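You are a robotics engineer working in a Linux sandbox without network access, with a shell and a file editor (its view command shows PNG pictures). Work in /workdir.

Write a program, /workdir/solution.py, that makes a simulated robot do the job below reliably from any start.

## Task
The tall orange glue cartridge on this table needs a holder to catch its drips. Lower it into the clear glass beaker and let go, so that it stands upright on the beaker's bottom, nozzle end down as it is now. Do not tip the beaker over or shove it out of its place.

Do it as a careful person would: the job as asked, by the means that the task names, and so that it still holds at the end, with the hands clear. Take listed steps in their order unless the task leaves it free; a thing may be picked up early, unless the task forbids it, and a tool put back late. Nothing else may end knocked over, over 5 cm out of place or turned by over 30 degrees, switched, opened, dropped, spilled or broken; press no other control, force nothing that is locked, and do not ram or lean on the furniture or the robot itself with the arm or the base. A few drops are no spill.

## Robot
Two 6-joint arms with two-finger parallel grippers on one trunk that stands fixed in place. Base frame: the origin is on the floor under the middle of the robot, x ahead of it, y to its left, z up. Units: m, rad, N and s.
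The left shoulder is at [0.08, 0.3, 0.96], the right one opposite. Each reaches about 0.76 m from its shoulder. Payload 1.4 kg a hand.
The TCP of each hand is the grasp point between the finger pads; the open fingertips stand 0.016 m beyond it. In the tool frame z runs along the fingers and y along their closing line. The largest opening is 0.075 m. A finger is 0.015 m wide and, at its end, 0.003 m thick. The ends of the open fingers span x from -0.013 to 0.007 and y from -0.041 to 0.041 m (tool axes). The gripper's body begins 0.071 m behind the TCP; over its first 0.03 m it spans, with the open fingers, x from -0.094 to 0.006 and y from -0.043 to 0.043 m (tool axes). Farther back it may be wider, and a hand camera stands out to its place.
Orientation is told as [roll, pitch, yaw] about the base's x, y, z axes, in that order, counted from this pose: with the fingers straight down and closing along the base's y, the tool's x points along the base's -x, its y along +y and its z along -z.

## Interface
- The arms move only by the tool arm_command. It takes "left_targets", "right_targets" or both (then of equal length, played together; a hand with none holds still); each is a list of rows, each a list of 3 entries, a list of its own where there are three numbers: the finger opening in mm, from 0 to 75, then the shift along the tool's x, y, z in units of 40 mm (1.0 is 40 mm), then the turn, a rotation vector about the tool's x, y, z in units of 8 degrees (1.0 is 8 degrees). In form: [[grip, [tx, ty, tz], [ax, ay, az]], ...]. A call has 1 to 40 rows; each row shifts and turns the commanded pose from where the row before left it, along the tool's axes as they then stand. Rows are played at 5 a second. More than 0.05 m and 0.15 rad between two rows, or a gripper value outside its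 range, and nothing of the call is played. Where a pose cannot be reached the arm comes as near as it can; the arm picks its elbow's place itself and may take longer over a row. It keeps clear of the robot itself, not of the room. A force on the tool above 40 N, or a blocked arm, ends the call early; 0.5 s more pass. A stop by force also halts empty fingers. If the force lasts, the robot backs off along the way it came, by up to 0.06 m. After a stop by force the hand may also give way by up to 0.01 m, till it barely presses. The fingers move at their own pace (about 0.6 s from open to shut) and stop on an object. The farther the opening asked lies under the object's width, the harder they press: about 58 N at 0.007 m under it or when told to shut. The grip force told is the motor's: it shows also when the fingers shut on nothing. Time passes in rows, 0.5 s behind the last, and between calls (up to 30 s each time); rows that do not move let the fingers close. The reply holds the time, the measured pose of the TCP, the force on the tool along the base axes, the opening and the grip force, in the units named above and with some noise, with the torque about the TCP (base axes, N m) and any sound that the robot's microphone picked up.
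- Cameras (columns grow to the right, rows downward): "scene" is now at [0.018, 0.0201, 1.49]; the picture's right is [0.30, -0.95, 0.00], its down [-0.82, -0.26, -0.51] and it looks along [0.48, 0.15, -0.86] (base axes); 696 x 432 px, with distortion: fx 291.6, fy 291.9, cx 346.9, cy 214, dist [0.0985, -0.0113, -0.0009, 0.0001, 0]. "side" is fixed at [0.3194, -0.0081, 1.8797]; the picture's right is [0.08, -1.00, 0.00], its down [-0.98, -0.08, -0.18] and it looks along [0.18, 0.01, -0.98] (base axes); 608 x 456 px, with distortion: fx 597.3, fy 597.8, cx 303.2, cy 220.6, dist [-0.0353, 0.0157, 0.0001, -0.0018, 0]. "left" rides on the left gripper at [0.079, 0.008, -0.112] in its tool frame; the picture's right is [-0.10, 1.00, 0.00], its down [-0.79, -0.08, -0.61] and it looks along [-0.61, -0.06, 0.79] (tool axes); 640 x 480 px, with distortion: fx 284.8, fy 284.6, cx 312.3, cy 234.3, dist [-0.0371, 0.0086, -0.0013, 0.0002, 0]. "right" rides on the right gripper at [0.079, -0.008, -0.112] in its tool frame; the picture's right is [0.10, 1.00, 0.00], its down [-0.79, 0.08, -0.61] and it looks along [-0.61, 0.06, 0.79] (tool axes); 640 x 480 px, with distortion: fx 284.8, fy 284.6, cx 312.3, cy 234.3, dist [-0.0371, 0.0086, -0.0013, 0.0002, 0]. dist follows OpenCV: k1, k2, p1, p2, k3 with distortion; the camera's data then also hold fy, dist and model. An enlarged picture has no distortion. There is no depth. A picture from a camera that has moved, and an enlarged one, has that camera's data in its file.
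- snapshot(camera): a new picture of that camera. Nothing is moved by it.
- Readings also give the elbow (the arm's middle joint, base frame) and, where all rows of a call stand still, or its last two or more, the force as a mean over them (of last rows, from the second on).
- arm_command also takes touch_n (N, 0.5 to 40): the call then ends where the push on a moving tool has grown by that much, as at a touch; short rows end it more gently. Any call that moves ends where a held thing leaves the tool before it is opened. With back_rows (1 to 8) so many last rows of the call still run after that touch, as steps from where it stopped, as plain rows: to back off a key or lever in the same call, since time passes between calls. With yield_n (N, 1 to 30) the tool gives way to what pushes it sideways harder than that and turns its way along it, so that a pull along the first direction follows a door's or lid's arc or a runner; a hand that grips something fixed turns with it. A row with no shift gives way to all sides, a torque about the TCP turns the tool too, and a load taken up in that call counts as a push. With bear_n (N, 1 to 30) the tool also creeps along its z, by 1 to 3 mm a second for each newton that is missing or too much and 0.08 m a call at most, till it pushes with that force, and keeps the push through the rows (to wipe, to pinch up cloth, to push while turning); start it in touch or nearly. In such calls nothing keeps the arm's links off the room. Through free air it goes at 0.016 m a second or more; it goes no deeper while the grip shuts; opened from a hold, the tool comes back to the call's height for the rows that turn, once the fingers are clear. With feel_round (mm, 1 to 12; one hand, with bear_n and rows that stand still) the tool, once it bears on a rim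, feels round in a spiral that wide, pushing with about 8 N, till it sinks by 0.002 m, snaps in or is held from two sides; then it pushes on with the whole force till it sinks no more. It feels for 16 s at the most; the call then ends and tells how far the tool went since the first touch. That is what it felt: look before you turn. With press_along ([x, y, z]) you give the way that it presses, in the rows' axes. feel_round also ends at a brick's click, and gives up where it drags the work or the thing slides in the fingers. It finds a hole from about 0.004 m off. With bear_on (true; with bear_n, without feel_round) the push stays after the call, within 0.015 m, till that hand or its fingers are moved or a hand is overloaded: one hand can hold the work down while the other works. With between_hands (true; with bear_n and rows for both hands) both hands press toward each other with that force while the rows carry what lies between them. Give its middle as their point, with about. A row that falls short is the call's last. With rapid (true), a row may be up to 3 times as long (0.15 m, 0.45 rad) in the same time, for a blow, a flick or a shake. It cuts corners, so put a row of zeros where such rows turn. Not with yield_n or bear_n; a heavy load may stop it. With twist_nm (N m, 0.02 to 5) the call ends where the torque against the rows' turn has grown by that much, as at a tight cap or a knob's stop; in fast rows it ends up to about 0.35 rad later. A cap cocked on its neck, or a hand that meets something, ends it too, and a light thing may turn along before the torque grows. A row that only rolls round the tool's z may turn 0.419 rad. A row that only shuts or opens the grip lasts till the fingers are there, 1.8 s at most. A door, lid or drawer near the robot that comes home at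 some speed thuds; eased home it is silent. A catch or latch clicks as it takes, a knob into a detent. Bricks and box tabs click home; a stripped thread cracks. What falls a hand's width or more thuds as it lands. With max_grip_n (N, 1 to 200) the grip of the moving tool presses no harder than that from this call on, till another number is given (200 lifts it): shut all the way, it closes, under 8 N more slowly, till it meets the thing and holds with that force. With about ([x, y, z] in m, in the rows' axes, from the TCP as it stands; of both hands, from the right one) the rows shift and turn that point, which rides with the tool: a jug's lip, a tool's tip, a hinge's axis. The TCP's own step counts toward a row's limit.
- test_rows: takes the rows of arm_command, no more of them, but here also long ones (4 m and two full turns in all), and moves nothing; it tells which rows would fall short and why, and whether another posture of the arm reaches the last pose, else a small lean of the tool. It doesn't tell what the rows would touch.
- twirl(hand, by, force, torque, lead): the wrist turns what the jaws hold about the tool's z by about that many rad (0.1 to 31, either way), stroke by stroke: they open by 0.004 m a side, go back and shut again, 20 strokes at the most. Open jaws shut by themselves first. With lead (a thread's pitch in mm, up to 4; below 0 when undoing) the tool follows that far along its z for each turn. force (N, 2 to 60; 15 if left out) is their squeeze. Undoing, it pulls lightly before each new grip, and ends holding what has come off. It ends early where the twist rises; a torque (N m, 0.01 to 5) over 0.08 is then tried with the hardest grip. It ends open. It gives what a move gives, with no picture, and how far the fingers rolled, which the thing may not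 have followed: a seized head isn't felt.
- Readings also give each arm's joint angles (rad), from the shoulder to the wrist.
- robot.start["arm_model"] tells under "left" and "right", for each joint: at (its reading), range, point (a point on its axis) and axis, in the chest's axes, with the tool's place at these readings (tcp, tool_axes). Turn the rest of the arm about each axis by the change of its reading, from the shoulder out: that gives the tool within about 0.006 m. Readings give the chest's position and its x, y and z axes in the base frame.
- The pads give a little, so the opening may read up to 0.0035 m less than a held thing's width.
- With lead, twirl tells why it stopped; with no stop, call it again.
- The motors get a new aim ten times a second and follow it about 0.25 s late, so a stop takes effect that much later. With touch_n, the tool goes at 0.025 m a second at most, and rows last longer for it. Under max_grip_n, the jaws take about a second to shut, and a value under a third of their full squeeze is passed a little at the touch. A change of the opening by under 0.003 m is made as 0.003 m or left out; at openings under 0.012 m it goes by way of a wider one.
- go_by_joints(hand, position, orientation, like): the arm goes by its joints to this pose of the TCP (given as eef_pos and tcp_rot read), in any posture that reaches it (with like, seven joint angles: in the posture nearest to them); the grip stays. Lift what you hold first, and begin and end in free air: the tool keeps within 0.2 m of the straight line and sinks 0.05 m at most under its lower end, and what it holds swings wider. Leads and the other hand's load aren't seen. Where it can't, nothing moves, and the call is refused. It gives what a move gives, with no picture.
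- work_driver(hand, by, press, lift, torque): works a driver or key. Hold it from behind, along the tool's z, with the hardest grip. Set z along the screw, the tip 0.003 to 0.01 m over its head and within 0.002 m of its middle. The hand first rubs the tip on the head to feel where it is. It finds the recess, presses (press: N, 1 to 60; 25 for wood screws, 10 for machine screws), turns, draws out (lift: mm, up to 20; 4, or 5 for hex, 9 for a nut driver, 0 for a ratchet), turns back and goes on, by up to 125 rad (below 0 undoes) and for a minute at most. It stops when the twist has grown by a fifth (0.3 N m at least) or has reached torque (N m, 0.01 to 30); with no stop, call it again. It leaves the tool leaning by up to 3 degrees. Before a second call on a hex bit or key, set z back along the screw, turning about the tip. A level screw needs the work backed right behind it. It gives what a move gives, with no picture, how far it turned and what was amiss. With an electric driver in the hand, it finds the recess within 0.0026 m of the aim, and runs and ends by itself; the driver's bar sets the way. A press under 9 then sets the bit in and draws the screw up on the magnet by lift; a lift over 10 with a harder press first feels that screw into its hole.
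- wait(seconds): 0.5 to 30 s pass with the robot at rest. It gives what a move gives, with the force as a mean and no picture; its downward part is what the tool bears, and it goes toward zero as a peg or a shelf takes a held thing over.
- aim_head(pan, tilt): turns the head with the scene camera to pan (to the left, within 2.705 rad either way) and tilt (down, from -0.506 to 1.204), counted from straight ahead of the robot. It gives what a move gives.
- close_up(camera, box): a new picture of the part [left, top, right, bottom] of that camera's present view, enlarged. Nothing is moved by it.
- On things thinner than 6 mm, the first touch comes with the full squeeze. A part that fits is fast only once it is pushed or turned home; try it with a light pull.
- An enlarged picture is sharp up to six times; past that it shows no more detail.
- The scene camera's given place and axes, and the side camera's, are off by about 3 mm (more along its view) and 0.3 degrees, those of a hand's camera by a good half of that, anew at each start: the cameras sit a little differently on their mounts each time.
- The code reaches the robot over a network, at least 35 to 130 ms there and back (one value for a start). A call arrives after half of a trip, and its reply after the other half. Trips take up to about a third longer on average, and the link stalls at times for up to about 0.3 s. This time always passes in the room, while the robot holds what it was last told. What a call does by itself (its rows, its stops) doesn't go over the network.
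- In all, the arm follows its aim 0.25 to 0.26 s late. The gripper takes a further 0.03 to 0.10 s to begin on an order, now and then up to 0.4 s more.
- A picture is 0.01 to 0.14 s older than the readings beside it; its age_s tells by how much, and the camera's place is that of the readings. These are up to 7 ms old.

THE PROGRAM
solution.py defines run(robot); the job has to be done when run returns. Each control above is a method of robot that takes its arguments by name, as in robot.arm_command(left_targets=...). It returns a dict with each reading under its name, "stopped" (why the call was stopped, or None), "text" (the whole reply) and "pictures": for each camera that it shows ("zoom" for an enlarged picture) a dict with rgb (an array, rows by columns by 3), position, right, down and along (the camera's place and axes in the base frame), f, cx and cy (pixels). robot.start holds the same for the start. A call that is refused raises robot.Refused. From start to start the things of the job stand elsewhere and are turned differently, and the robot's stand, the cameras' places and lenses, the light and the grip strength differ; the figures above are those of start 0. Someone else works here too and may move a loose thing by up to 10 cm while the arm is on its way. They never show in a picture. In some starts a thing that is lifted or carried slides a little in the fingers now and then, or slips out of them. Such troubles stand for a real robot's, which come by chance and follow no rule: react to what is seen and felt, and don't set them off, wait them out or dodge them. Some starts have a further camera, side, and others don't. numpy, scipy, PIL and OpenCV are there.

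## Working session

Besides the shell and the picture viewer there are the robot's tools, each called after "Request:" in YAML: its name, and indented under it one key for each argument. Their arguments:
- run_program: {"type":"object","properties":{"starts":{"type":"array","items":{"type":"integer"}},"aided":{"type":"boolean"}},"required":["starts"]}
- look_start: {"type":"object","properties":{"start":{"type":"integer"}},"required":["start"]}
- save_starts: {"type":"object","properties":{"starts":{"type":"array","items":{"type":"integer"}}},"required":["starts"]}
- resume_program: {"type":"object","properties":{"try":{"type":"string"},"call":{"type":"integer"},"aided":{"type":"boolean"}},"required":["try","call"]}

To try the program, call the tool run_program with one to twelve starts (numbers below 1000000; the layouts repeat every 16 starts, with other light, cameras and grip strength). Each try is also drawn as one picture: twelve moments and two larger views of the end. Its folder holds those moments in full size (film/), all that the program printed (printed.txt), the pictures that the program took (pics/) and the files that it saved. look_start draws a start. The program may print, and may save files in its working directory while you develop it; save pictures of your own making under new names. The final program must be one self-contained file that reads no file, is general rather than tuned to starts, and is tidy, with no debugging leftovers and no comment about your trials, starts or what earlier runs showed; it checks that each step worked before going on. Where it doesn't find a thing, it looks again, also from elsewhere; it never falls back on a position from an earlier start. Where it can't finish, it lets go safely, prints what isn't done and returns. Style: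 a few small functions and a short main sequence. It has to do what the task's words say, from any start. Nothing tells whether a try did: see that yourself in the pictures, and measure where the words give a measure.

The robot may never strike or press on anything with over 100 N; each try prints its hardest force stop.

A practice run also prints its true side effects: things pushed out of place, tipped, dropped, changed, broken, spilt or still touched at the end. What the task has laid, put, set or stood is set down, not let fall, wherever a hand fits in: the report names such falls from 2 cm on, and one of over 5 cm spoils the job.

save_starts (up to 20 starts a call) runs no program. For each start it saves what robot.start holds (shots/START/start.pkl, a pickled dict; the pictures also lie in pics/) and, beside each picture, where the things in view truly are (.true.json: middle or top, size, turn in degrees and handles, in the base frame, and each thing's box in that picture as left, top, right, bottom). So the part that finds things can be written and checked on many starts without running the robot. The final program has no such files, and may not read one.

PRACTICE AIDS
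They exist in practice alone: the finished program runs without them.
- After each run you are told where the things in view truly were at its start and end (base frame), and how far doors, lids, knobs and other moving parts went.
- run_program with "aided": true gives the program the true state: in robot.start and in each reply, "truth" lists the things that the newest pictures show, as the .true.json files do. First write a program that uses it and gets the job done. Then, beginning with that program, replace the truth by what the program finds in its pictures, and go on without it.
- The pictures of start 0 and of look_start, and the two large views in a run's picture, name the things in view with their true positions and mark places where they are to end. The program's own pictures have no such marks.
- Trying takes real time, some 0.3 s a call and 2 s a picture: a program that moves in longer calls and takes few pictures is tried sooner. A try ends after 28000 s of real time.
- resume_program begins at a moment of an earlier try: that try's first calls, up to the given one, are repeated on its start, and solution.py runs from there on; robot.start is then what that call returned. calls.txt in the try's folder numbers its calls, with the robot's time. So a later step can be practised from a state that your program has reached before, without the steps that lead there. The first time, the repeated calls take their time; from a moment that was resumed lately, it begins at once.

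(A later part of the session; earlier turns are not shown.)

View /workdir/tmp/m_scene0.png

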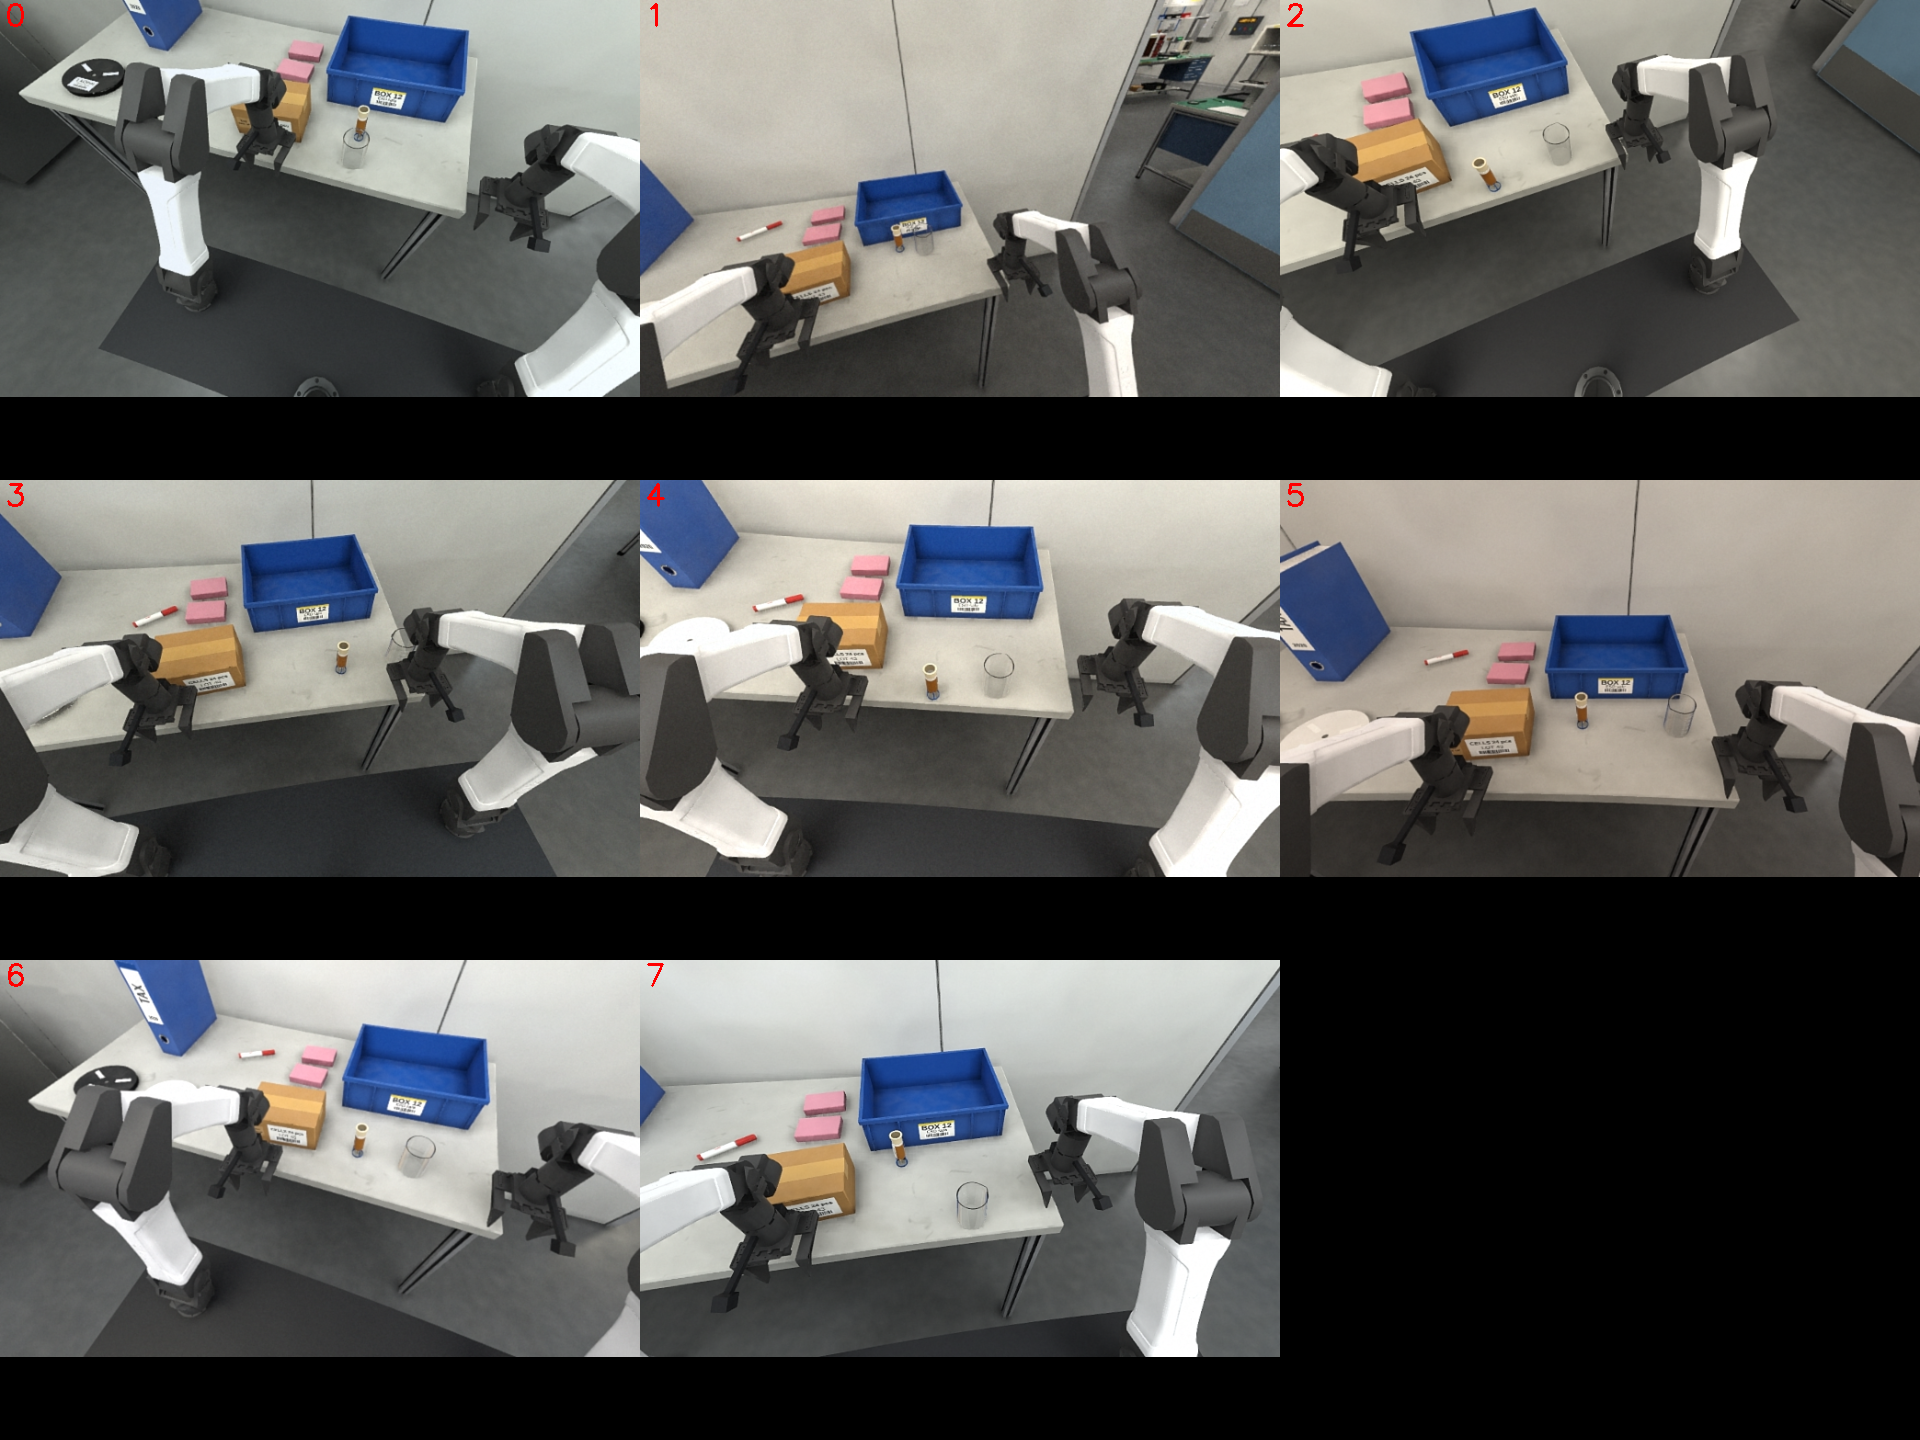

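View /workdir/tmp/m_scene1.png

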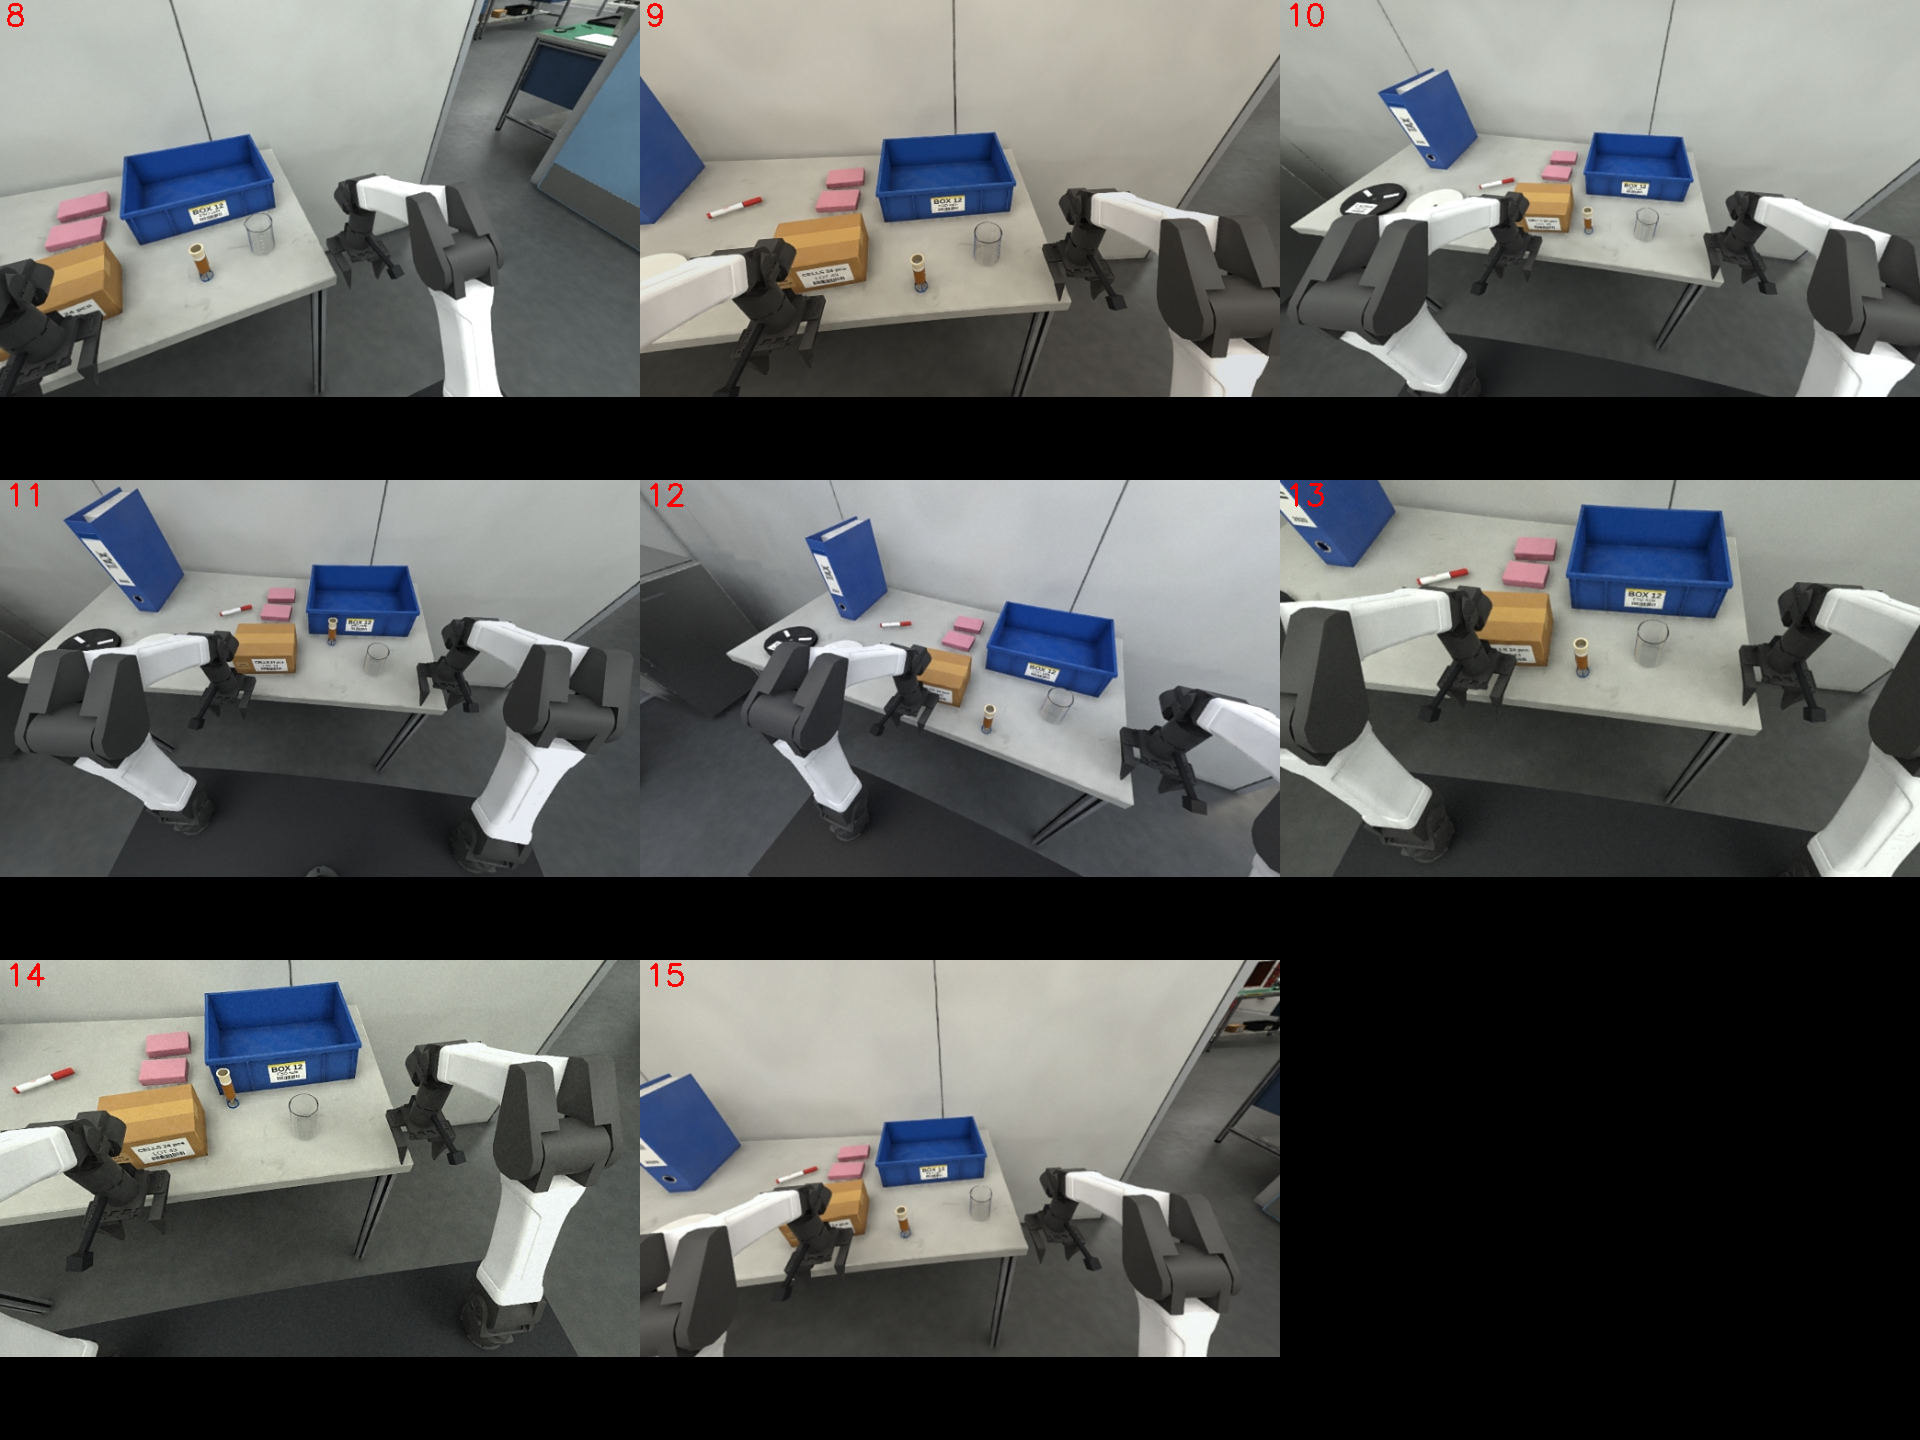

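```bash
cd /workdir; cat > solution.py <<'E'
import numpy as np, pickle
def run(robot):
    s = robot.start
    print(s['truth'])
    out=[]
    for cam in ('scene','side'):
        import cv2
        p = s['pictures'][cam]
        for c in ([t['centre'] for t in (s['truth'] if isinstance(s['truth'],list) else s['truth']['things']) if t['name'] in ('glue cartridge','lab beaker')])[:2]:
            d=np.array(c)-p['position']
            u=p['cx']+p['f']*(d@p['right'])/(d@p['along']); v=p['cy']+p['f']*(d@p['down'])/(d@p['along'])
            h = 36 if cam=='scene' else 45
            r=robot.close_up(camera=cam, box=[int(u-h),int(v-h),int(u+h),int(v+h)])
            print(r['text'])
            print({k:{a:(b if a!='rgb' else b.shape) for a,b in q.items()} for k,q in r['pictures'].items()})
    r=robot.arm_command(right_targets=[[75,[0,0,-1],[0,0,0]]]*4)
    print(r['text']); print(r.keys()); print(r['pictures'].keys())
    r=robot.test_rows(right_targets=[[75,[0,0,-1],[0,0,0]],[75,[-20,0,0],[0,0,0]]])
    print(r['text']); print(r.keys())
    r=robot.aim_head(pan=0,tilt=0.9)
    print(r['text']); print(r.keys()); print(r['pictures'].keys())
    r=robot.snapshot(camera='right')
    print(r['text']); print(r.keys()); print(r['pictures'].keys())
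E
```

```text
(no output)
```

Request:
run_program:
  starts: [4]
  aided: true

```text
start 4: the program ran to its end; ended at 3 s after 8 calls; force stops 0; side effects: none; picture: runs/002_start4/film.png
truly, at the start (base frame, m): glue cartridge middle [0.425, 0.098, 0.905], turned 48.0 degrees; lab beaker middle [0.46, -0.06, 0.897], turned 155.0 degrees; shipping carton middle [0.56, 0.35, 0.9], turned -84.0 degrees
truly, at the end (base frame, m): glue cartridge middle [0.425, 0.098, 0.905], turned 48.0 degrees; lab beaker middle [0.46, -0.06, 0.897], turned 155.0 degrees; shipping carton middle [0.56, 0.35, 0.9], turned -84.0 degrees

right_finger_gap: 0.075
right_finger_force: 0.1
right_joint angles: [0.003, 0.447, 0.0, 1.168, 1.531, 1.578, -0.005]
right_elbow: [0.1938, -0.299, 1.1981]
right hand out of reach, approached as far as the arm can: row 4 (row 4: joint 4 at its end (1 is at the shoulder); short by 0.036 m and 0.0 rad)
right joints allow a turn about the tool's z of: [2.094, -2.094]
chest position: [0.0, -0.0, 0.9599]
chest axes: [[1.0, 0.0, 0.0], [0.0, 1.0, 0.0], [0.0, 0.0, 1.0]]
head pan, tilt: [0.073, 0.949]
dict_keys(['stopped', 'text', 'time', 'left_eef_pos', 'left_tcp_rot', 'left_force', 'left_ft_torque', 'left_finger_gap', 'left_finger_force', 'left_joint angles', 'left_elbow', 'right_eef_pos', 'right_tcp_rot', 'right_force', 'right_ft_torque', 'right_finger_gap', 'right_finger_force', 'right_joint angles', 'right_elbow', 'right hand out of reach, approached as far as the arm can', "right joints allow a turn about the tool's z of", 'chest position', 'chest axes', 'head pan, tilt', 'truth', 'pictures'])
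dict_keys([])
right hand would fall short: row 1, 2 (row 1: joint 4 at its end (1 is at the shoulder); short by 0.039 m and 0.0 rad; no clear posture reaches the last pose from here)
dict_keys(['stopped', 'text', 'right hand would fall short', 'truth', 'pictures'])
time: 3.2
left_eef_pos: [0.3057, 0.2974, 0.8853]
left_tcp_rot: [-0.005, -0.002, -0.01]
left_force: [0.6, -0.6, 0.4]
left_ft_torque: [0.03, 0.02, 0.02]
left_finger_gap: 0.075
left_finger_force: 0.0
left_joint angles: [0.007, 0.136, 0.0, 2.065, 0.939, 1.566, -0.003]
left_elbow: [0.1158, 0.3, 1.2221]
right_eef_pos: [0.3969, -0.2998, 1.0075]
right_tcp_rot: [-0.007, 0.002, 0.01]
right_force: [-2.0, 0.0, -2.3]
right_ft_torque: [-0.02, -0.04, 0.02]
right_finger_gap: 0.075
right_finger_force: 0.0
right_joint angles: [0.003, 0.447, 0.0, 1.166, 1.531, 1.578, -0.005]
right_elbow: [0.1938, -0.299, 1.1981]
chest position: [0.0, -0.0, 0.9599]
chest axes: [[1.0, 0.0, 0.0], [0.0, 1.0, 0.0], [0.0, 0.0, 1.0]]
head pan, tilt: [0.0, 0.901]
dict_keys(['stopped', 'text', 'time', 'left_eef_pos', 'left_tcp_rot', 'left_force', 'left_ft_torque', 'left_finger_gap', 'left_finger_force', 'left_joint angles', 'left_elbow', 'right_eef_pos', 'right_tcp_rot', 'right_force', 'right_ft_torque', 'right_finger_gap', 'right_finger_force', 'right_joint angles', 'right_elbow', 'chest position', 'chest axes', 'head pan, tilt', 'truth', 'pictures'])
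dict_keys([])
taken
dict_keys(['stopped', 'text', 'taken', 'truth', 'pictures'])
dict_keys(['right'])
```

```bash
cd /workdir; ls -R runs/002_start4; head -c 3500 runs/002_start4/printed.txt; cat runs/002_start4/calls.txt; python3 -c "
import cv2,glob,numpy as np
fs=sorted(glob.glob('runs/002_start4/pics/*zoom*.png'))
ims=[cv2.imread(f) for f in fs]; print([i.shape for i in ims])
cv2.imwrite('tmp/a.png',np.vstack([np.hstack(ims[:2]),np.hstack(ims[2:4])]))
"
```

```text
runs/002_start4:
calls.txt
film
film.png
pics
printed.txt
solution.py

runs/002_start4/film:
00_0s.png
01_0s.png
02_0s.png
03_0s.png
04_0s.png
05_0s.png
06_3s.png
07_3s.png
08_3s.png
09_3s.png
10_3s.png
11_3s.png

runs/002_start4/pics:
000_left.json
000_left.png
000_right.json
000_right.png
000_scene.json
000_scene.png
000_side.json
000_side.png
001_zoom.json
001_zoom.png
002_zoom.json
002_zoom.png
003_zoom.json
003_zoom.png
004_zoom.json
004_zoom.png
008_right.json
008_right.png
[{'name': 'glue cartridge', 'centre': [0.425, 0.098, 0.905], 'size': [0.032, 0.032, 0.11], 'yaw': 48.0, 'tilt': 0, 'foot_top_z': [0.85, 0.96]}, {'name': 'lab beaker', 'centre': [0.46, -0.06, 0.897], 'size': [0.075, 0.071, 0.095], 'yaw': 155.0, 'tilt': 0, 'foot_top_z': [0.85, 0.945]}, {'name': 'shipping carton', 'centre': [0.56, 0.35, 0.9], 'size': [0.2, 0.15, 0.1], 'yaw': -84.0, 'tilt': 0, 'foot_top_z': [0.85, 0.95]}]
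6.04 times; it has an f, cx and cy of its own
{'zoom': {'position': array([0.0265, 0.0052, 1.4963]), 'right': array([ 0.0727, -0.9974,  0.    ]), 'down': array([-0.8113, -0.0592, -0.5816]), 'along': array([ 0.5801,  0.0423, -0.8135]), 'f': 1973.1, 'cx': 527.7, 'cy': 180.9, 'age_s': 0.032, 'rgb': (434, 696, 3)}}
6.04 times; it has an f, cx and cy of its own
{'zoom': {'position': array([0.0265, 0.0052, 1.4963]), 'right': array([ 0.0727, -0.9974,  0.    ]), 'down': array([-0.8113, -0.0592, -0.5816]), 'along': array([ 0.5801,  0.0423, -0.8135]), 'f': 1973.1, 'cx': 94.7, 'cy': 217.0, 'age_s': 0.029, 'rgb': (434, 696, 3)}}
5.05 times; it has an f, cx and cy of its own
{'zoom': {'position': array([0.1508, 0.0158, 1.8688]), 'right': array([-0.0613, -0.9981,  0.    ]), 'down': array([-0.9659,  0.0594, -0.2521]), 'along': array([ 0.2517, -0.0155, -0.9677]), 'f': 3018.1, 'cx': 603.2, 'cy': 280.7, 'age_s': 0.046, 'rgb': (454, 608, 3)}}
5.04 times; it has an f, cx and cy of its own
{'zoom': {'position': array([0.1508, 0.0158, 1.8688]), 'right': array([-0.0613, -0.9981,  0.    ]), 'down': array([-0.9659,  0.0594, -0.2521]), 'along': array([ 0.2517, -0.0155, -0.9677]), 'f': 3012.4, 'cx': 138.1, 'cy': 401.7, 'age_s': 0.022, 'rgb': (454, 608, 3)}}
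time: 1.9
left_eef_pos: [0.3057, 0.2974, 0.8853]
left_tcp_rot: [-0.005, -0.002, -0.01]
left_force: [-0.1, -0.4, -0.3]
left_ft_torque: [-0.01, -0.04, 0.03]
left_finger_gap: 0.075
left_finger_force: 0.0
left_joint angles: [0.007, 0.136, 0.0, 2.065, 0.939, 1.566, -0.003]
left_elbow: [0.1158, 0.3, 1.2221]
right_eef_pos: [0.3969, -0.2998, 1.0074]
right_tcp_rot: [-0.007, 0.002, 0.01]
right_force: [-1.2, -0.3, -0.5]
right_ft_torque: [0.0, -0.02, 0.02]
right_finger_gap: 0.075
right_finger_force: 0.1
right_joint angles: [0.003, 0.447, 0.0, 1.168, 1.531, 1.578, -0.005]
right_elbow: [0.1938, -0.299, 1.1981]
right hand out of reach, approached as far as the arm can: row 4 (row 4: joint 4 at its end (1 is at the shoulder); short by 0.036 m and 0.0 rad)
right joints allow a turn about the tool's z of: [2.094, -2.094]
chest position: [0.0, -0.0, 0.9599]
chest axes: [[1.0, 0.0, 0.0], [0.0, 1.0, 0.0], [0.0, 0.0, 1.0]]
head pan, tilt: [0.073, 0.949]
dict_keys(['stopped', 'text', 'time', 'left_eef_pos', 'left_tcp_rot', 'left_force', 'left_ft_torque', 'left_finger_gap', 'left_finger_force', 'left_joint angles', 'left_elbow', 'right_eef_pos', 'right_tcp_rot', 'right_force', 'right_ft_torque', 'right_finger_gap', 'right_finger_force', 'right_joint angles', 'right_elbow', 'right hand out of reach, approached as far as the arm can', "right joints allow a turn about the tool's z of", 'chest position', 'chest axes', 'head pan, tilt', 'truth', 'pictures'])
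dict_keys([])
right hand would fall short: row 1, 2 (row 1: joint 4 at its end (1 is at the shoulder); short by 0.039 m and 0.0 rad; no clear posture reaches the last pose from here)
dict_keys(['stopped', 'text', 'right hand would fall short', 'truth', 'pictures'])
time: 3.2
left_eef_pos: [0.3057, 0.2974, 0.8853]
left_tcp_rot: [-0.005, -0.002, -0.01]
left_force: [0.6, -01 0.1 s close_up
2 0.2 s close_up
3 0.3 s close_up
4 0.5 s close_up
5 1.9 s arm_command
6 2.0 s test_rows
7 3.2 s aim_head
8 3.3 s snapshot
[(434, 696, 3), (434, 696, 3), (454, 608, 3), (454, 608, 3)]Traceback (most recent call last):
  File "<string>", line 5, in <module>
    cv2.imwrite('tmp/a.png',np.vstack([np.hstack(ims[:2]),np.hstack(ims[2:4])]))
                            ~~~~~~~~~^^^^^^^^^^^^^^^^^^^^^^^^^^^^^^^^^^^^^^^^^^
    return _nx.concatenate(arrs, 0, dtype=dtype, casting=casting)
           ~~~~~~~~~~~~~~~^^^^^^^^^^^^^^^^^^^^^^^^^^^^^^^^^^^^^^^
ValueError: all the input array dimensions except for the concatenation axis must match exactly, but along dimension 1, the array at index 0 has size 1392 and the array at index 1 has size 1216
```

View /workdir/tmp/a.png

```text
The path /workdir/tmp/a.png does not exist. Please provide a valid path.
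```

```bash
cd /workdir; cat > tmp/tile.py <<'E'
import cv2,sys,numpy as np
def tile(ims,cols,w=None,out='tmp/a.png',labels=None):
    if w: ims=[cv2.resize(i,(w,int(w*i.shape[0]/i.shape[1])),interpolation=cv2.INTER_AREA if w<i.shape[1] else cv2.INTER_CUBIC) for i in ims]
    H=max(i.shape[0] for i in ims);W=max(i.shape[1] for i in ims)
    rows=(len(ims)+cols-1)//cols
    c=np.zeros((H*rows,W*cols,3),np.uint8)
    for k,i in enumerate(ims):
        y,x=k//cols*H,k%cols*W
        c[y:y+i.shape[0],x:x+i.shape[1]]=i
        if labels: cv2.putText(c,str(labels[k]),(x+4,y+16),0,0.5,(0,0,255),1)
    cv2.imwrite(out,c)
if __name__=='__main__':
    fs=sys.argv[3:]
    tile([cv2.imread(f) for f in fs],int(sys.argv[1]),int(sys.argv[2]),labels=[f.replace('runs/','').replace('/pics','').replace('.png','') for f in fs])
E
python3 tmp/tile.py 2 0 runs/002_start4/pics/*zoom.png
```

```text
(no output)
```

View /workdir/tmp/a.png

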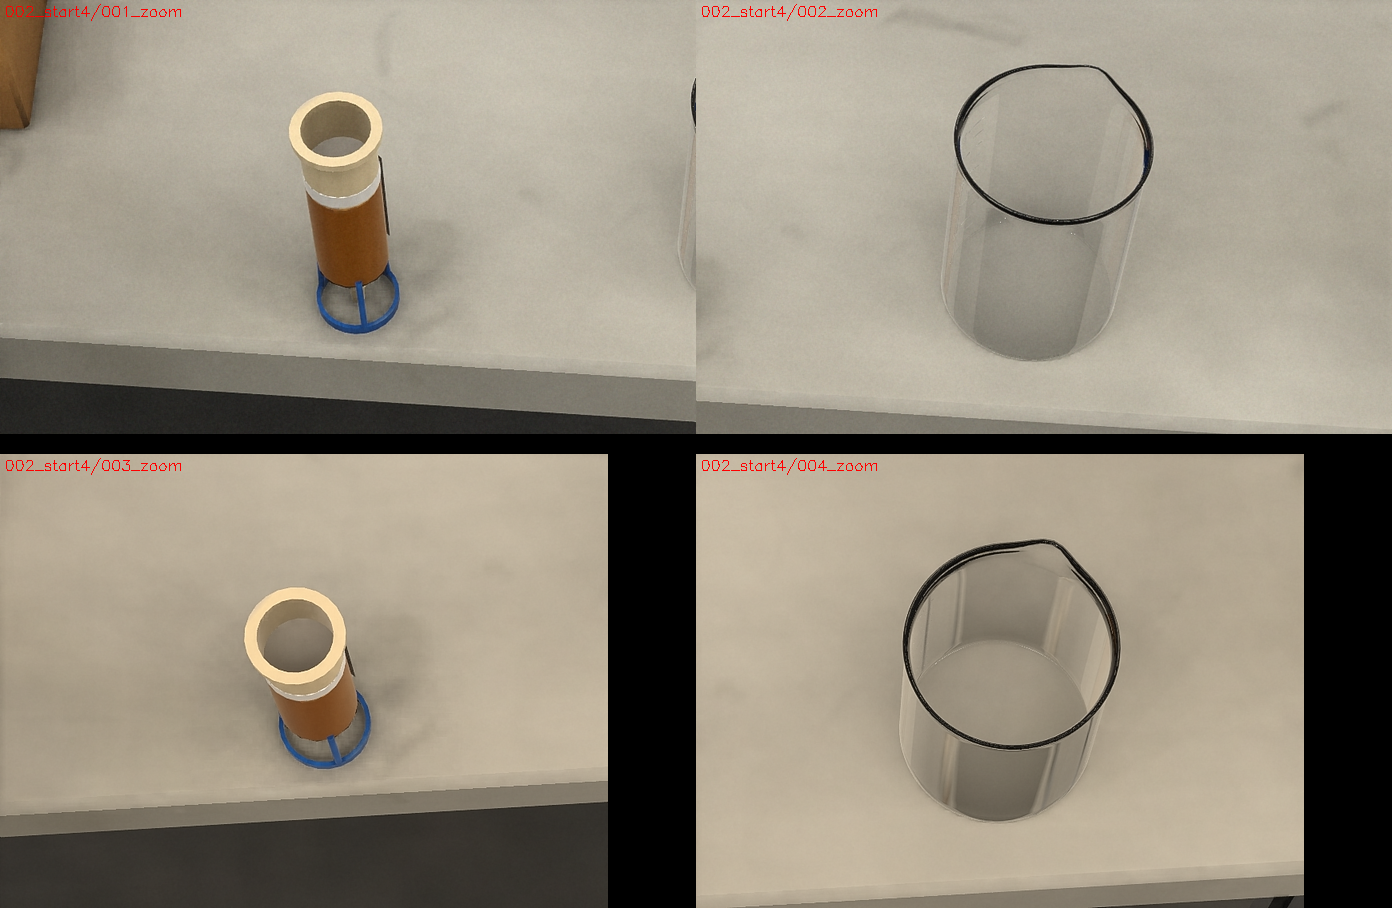

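```bash
cd /workdir; cat > solution.py <<'E'
import numpy as np, cv2
from scipy.spatial.transform import Rotation as Rot
R0=np.diag([-1.,1,-1])
def pose(r,h):
    return np.array(r[h+'_eef_pos']), Rot.from_euler('xyz',r[h+'_tcp_rot']).as_matrix()@R0
def ori(az,t):
    return Rot.from_euler('xyz',[0,-t,az]).as_matrix()@R0
class Arm:
    def __init__(s,robot,h):
        s.robot=robot;s.h=h;s.r=robot.start;s.grip=75
    def pose(s): return pose(s.r,s.h)
    def send(s,rows,**k):
        s.r=s.robot.arm_command(**{s.h+'_targets':rows},**k)
        h=s.h
        print('  t',s.r['time'],s.r[h+'_eef_pos'],s.r[h+'_tcp_rot'],'F',s.r[h+'_force'],'gap',s.r[h+'_finger_gap'],s.r[h+'_finger_force'],s.r['stopped'],[ (k,v) for k,v in s.r.items() if 'reach' in k or 'sound' in k])
    def move(s,p,R,step=0.025,**k):
        p0,Ra=s.pose()
        rv=Rot.from_matrix(Ra.T@R).as_rotvec()
        n=int(max(1,np.ceil(np.linalg.norm(p-p0)/step),np.ceil(np.linalg.norm(rv)/0.1)))
        rows=[]
        for i in range(n):
            Ri=Ra@Rot.from_rotvec(rv*i/n).as_matrix()
            rows.append([s.grip,list(Ri.T@(p-p0)/n/0.04),list(rv/n/np.radians(8))])
        print('move',np.round(p,4))
        s.send(rows,**k)
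    def hold(s,g,n=1,**k):
        s.grip=g
        s.send([[g,[0,0,0],[0,0,0]]]*n,**k)
def zoom(robot,c,h=45,cam='scene'):
    p=robot.start['pictures'][cam]
    d=np.array(c)-p['position']
    u=p['cx']+p['f']*(d@p['right'])/(d@p['along']); v=p['cy']+p['f']*(d@p['down'])/(d@p['along'])
    r=robot.close_up(camera=cam, box=[int(u-h),int(v-h),int(u+h),int(v+h)])
    print('  truth',[(t['name'][:4],t['centre'],t.get('tilt')) for t in r['truth'][:2]])
def run(robot):
    T={t['name']:np.array(t['centre']) for t in robot.start['truth']}
    C,B=T['glue cartridge'],T['lab beaker']
    h='right'
    a=Arm(robot,h)
    base=np.array([0.06,-0.3])
    az=lambda p: np.arctan2(p[1]-base[1],p[0]-base[0])
    t=np.radians(60)
    p,R=a.pose()
    a.move(p+[0,0,0.1],R)
    a.move(np.array([0.40,-0.3,1.10]),ori(0,t))
    a.hold(75);a.hold(75)
    g=np.array([C[0],C[1],0.950]);R=ori(az(C),t)
    pre=g-0.07*R[:,2]
    a.move(np.array([pre[0],pre[1],1.08]),R)
    a.move(pre,R);a.move(pre,R);a.move(pre,R)
    robot.snapshot(camera=h);zoom(robot,g,70)
    a.move(g,R,0.012);a.move(g,R);a.move(g,R)
    robot.snapshot(camera=h);zoom(robot,g)
    a.hold(0,max_grip_n=25)
    robot.snapshot(camera=h);zoom(robot,g)
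    a.move(g+[0,0,0.12],R,0.015)
    robot.snapshot(camera=h);zoom(robot,g+[0,0,0.06])
    R=ori(az(B),t);o=np.array([B[0],B[1],1.07])
    a.move(o,R,0.015);a.move(o,R);a.move(o,R)
    robot.snapshot(camera=h);zoom(robot,o-[0,0,0.1],60)
    o[2]=0.97
    a.move(o,R,0.01);a.move(o,R)
    robot.snapshot(camera=h);zoom(robot,o-[0,0,0.04])
    for i in range(5):
        p,R1=a.pose()
        a.move(p-[0,0,0.005],R1,0.005)
        zoom(robot,o-[0,0,0.04])
    robot.snapshot(camera=h)
    a.hold(45)
    robot.snapshot(camera=h);zoom(robot,o-[0,0,0.04])
    p,R1=a.pose()
    a.move(p-0.08*R1[:,2],R1,0.01)
    robot.snapshot(camera=h);zoom(robot,o-[0,0,0.04])
E
```

```text
(no output)
```

Request:
run_program:
  starts: [4]
  aided: true

```text
start 4: the program ran to its end; ended at 40 s after 47 calls; force stops 0; side effects: none; picture: runs/003_start4/film.png
truly, at the start (base frame, m): glue cartridge middle [0.425, 0.098, 0.905], turned 48.0 degrees; lab beaker middle [0.46, -0.06, 0.897], turned 155.0 degrees; shipping carton middle [0.56, 0.35, 0.9], turned -84.0 degrees
truly, at the end (base frame, m): glue cartridge middle [0.464, -0.059, 0.909], turned 31.0 degrees; lab beaker middle [0.46, -0.06, 0.897], turned 155.0 degrees; shipping carton middle [0.56, 0.35, 0.9], turned -84.0 degrees
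th [('glue', [0.422, 0.101, 0.906], 3), ('lab ', [0.46, -0.06, 0.897], 0)]
move [0.425 0.098 1.07 ]
  t 22.1 [0.4253, 0.0988, 1.0519] [0.002, -1.019, 0.827] F [-0.5, 0.5, -4.1] gap 0.032 22.3 None []
  truth [('glue', [0.421, 0.099, 1.007], 4), ('lab ', [0.46, -0.06, 0.897], 0)]
move [ 0.46 -0.06  1.07]
  t 25.2 [0.4613, -0.0603, 1.0786] [0.018, -1.056, 0.52] F [3.5, 2.6, 0.8] gap 0.032 21.4 None []
move [ 0.46 -0.06  1.07]
  t 26.0 [0.4589, -0.0613, 1.068] [0.007, -1.04, 0.536] F [3.7, 2.3, 1.2] gap 0.032 21.9 None []
move [ 0.46 -0.06  1.07]
  t 26.8 [0.4585, -0.0605, 1.0678] [0.002, -1.042, 0.539] F [1.0, 0.9, -0.5] gap 0.032 22.4 None []
  truth [('glue', [0.456, -0.061, 1.025], 3), ('lab ', [0.46, -0.06, 0.897], 0)]
move [ 0.46 -0.06  0.97]
  t 29.7 [0.4626, -0.0575, 0.9797] [0.002, -1.059, 0.541] F [1.5, -0.6, 2.0] gap 0.032 22.1 None []
move [ 0.46 -0.06  0.97]
  t 30.5 [0.4608, -0.0597, 0.9704] [0.002, -1.056, 0.538] F [1.0, 1.4, 3.1] gap 0.032 21.6 None []
  truth [('glue', [0.458, -0.059, 0.928], 3), ('lab ', [0.46, -0.06, 0.897], 0)]
move [ 0.4608 -0.0597  0.9654]
  t 31.8 [0.4601, -0.0599, 0.9645] [0.002, -1.056, 0.539] F [0.6, 0.9, 0.7] gap 0.032 22.4 None []
  truth [('glue', [0.458, -0.06, 0.922], 3), ('lab ', [0.46, -0.06, 0.897], 0)]
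move [ 0.4601 -0.0599  0.9595]
  t 32.9 [0.4603, -0.0605, 0.959] [0.002, -1.056, 0.538] F [1.0, 0.7, 2.2] gap 0.032 22.0 None []
  truth [('glue', [0.458, -0.06, 0.916], 3), ('lab ', [0.46, -0.06, 0.897], 0)]
move [ 0.4603 -0.0605  0.954 ]
  t 34.0 [0.4605, -0.0603, 0.9552] [0.002, -1.056, 0.538] F [-0.3, -1.6, 1.5] gap 0.032 22.0 None []
  truth [('glue', [0.458, -0.06, 0.912], 3), ('lab ', [0.46, -0.06, 0.897], 0)]
move [ 0.4605 -0.0603  0.9502]
  t 35.2 [0.4614, -0.0596, 0.9524] [0.002, -1.067, 0.538] F [0.0, 0.6, 2.2] gap 0.032 21.9 None []
  truth [('glue', [0.459, -0.059, 0.91], 3), ('lab ', [0.46, -0.06, 0.897], 0)]
move [ 0.4614 -0.0596  0.9474]
  t 36.3 [0.4634, -0.058, 0.952] [0.002, -1.082, 0.539] F [0.0, 0.0, 2.8] gap 0.0318 22.1 None []
  truth [('glue', [0.462, -0.057, 0.91], 3), ('lab ', [0.46, -0.06, 0.897], 0)]
  t 37.5 [0.4635, -0.0581, 0.9518] [0.002, -1.082, 0.539] F [0.6, -0.3, 2.1] gap 0.0448 0.1 None []
  truth [('glue', [0.464, -0.059, 0.909], 0), ('lab ', [0.46, -0.06, 0.897], 0)]
move [ 0.403  -0.0945  0.9894]
  t 40.2 [0.4048, -0.0937, 0.9848] [0.0, -1.077, 0.54] F [3.2, 0.9, 0.7] gap 0.0448 0.0 None []
  truth [('glue', [0.464, -0.059, 0.909], 0), ('lab ', [0.46, -0.06, 0.897], 0)]
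```

```bash
cd /workdir; head -n 32 runs/003_start4/printed.txt; python3 tmp/tile.py 4 480 runs/003_start4/pics/0[0-4][0-9]_right.png; ls runs/003_start4/pics/*.png | xargs -n1 basename | tr '\n' ' '
```

```text
move [ 0.3974 -0.3005  0.9851]
  t 1.4 [0.3965, -0.3007, 0.9795] [-0.007, 0.014, 0.007] F [0.1, 0.0, -1.8] gap 0.075 0.1 None []
move [ 0.4 -0.3  1.1]
  t 4.2 [0.3987, -0.3003, 1.1061] [-0.005, -1.061, 0.009] F [2.9, 0.6, 3.7] gap 0.075 0.1 None []
  t 5.0 [0.3986, -0.3005, 1.1061] [-0.005, -1.059, 0.009] F [1.8, 1.5, 2.6] gap 0.075 0.0 None []
  t 5.8 [0.3986, -0.3005, 1.1061] [-0.005, -1.059, 0.009] F [0.9, 1.2, 2.7] gap 0.075 0.0 None []
move [0.384  0.0533 1.08  ]
  t 9.5 [0.3842, 0.0483, 1.0781] [0.007, -1.042, 0.804] F [-3.5, -5.4, -3.8] gap 0.075 0.0 None []
move [0.384  0.0533 0.985 ]
  t 10.9 [0.3877, 0.0588, 0.9935] [-0.003, -1.068, 0.834] F [1.7, 1.9, 3.4] gap 0.075 0.1 None []
move [0.384  0.0533 0.985 ]
  t 11.7 [0.3838, 0.0536, 0.9816] [-0.005, -1.041, 0.838] F [1.1, 0.6, 1.5] gap 0.075 0.0 None []
move [0.384  0.0533 0.985 ]
  t 12.5 [0.3836, 0.0537, 0.9817] [-0.005, -1.041, 0.838] F [0.1, 0.3, -0.2] gap 0.075 0.1 None []
  truth [('glue', [0.425, 0.098, 0.905], 0), ('lab ', [0.46, -0.06, 0.897], 0)]
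move [0.425 0.098 0.95 ]
  t 14.6 [0.4219, 0.0951, 0.9495] [-0.005, -1.033, 0.834] F [-3.7, -4.2, 0.4] gap 0.075 0.0 None []
move [0.425 0.098 0.95 ]
  t 15.4 [0.4253, 0.0989, 0.9528] [-0.003, -1.059, 0.834] F [-2.1, -2.4, -0.1] gap 0.075 0.0 None []
move [0.425 0.098 0.95 ]
  t 16.2 [0.4256, 0.0989, 0.9495] [0.0, -1.052, 0.833] F [-2.9, -1.4, -0.3] gap 0.075 0.0 None []
  truth [('glue', [0.425, 0.098, 0.905], 0), ('lab ', [0.46, -0.06, 0.897], 0)]
  t 19.5 [0.4261, 0.0991, 0.9494] [0.004, -1.051, 0.826] F [-1.5, -1.5, -0.4] gap 0.032 22.5 None []
  truth [('glue', [0.422, 0.101, 0.906], 3), ('lab ', [0.46, -0.06, 0.897], 0)]
move [0.425 0.098 1.07 ]
  t 22.1 [0.4253, 0.0988, 1.0519] [0.002, -1.019, 0.827] F [-0.5, 0.5, -4.1] gap 0.032 22.3 None []
  truth [('glue', [0.421, 0.099, 1.007], 4), ('lab ', [0.46, -0.06, 0.897], 0)]
move [ 0.46 -0.06  1.07]
  t 25.2 [0.4613, -0.0603, 1.0786] [0.018, -1.056, 0.52] F [3.5, 2.6, 0.8] gap 0.032 21.4 None []
move [ 0.46 -0.06  1.07]
  t 26.0 [0.4589, -0.0613, 1.068] [0.007, -1.04, 0.536] F [3.7, 2.3, 1.2] gap 0.032 21.9 None []
move [ 0.46 -0.06  1.07]
000_left.png 000_right.png 000_scene.png 000_side.png 011_right.png 012_zoom.png 017_right.png 018_zoom.png 020_right.png 021_zoom.png 024_right.png 025_zoom.png 029_right.png 030_zoom.png 034_right.png 035_zoom.png 037_zoom.png 039_zoom.png 041_zoom.png 044_zoom.png 046_zoom.png 047_right.png 049_right.png 050_zoom.png 053_right.png 054_zoom.png 
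```

View /workdir/tmp/a.png

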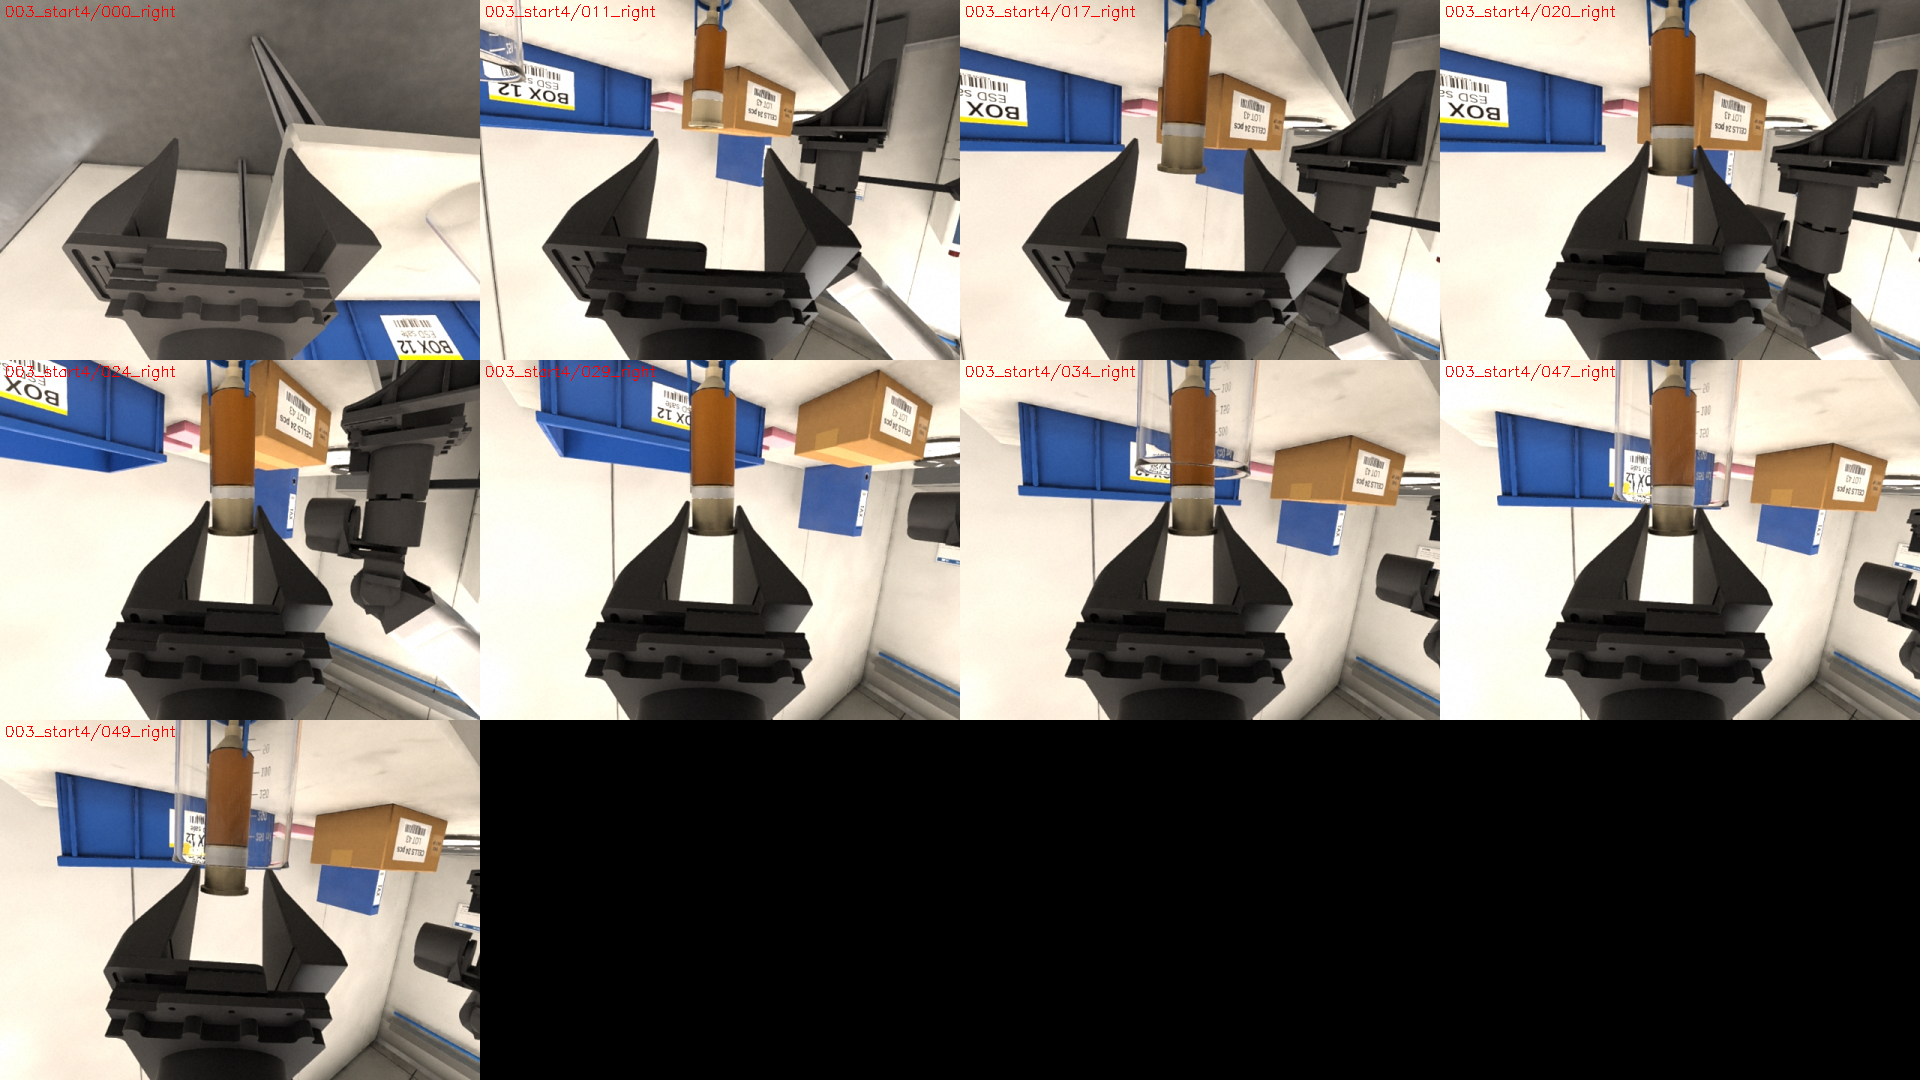

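```bash
cd /workdir; python3 tmp/tile.py 3 600 runs/003_start4/pics/0{12,18,25,30,35,54}_zoom.png
```

```text
(no output)
```

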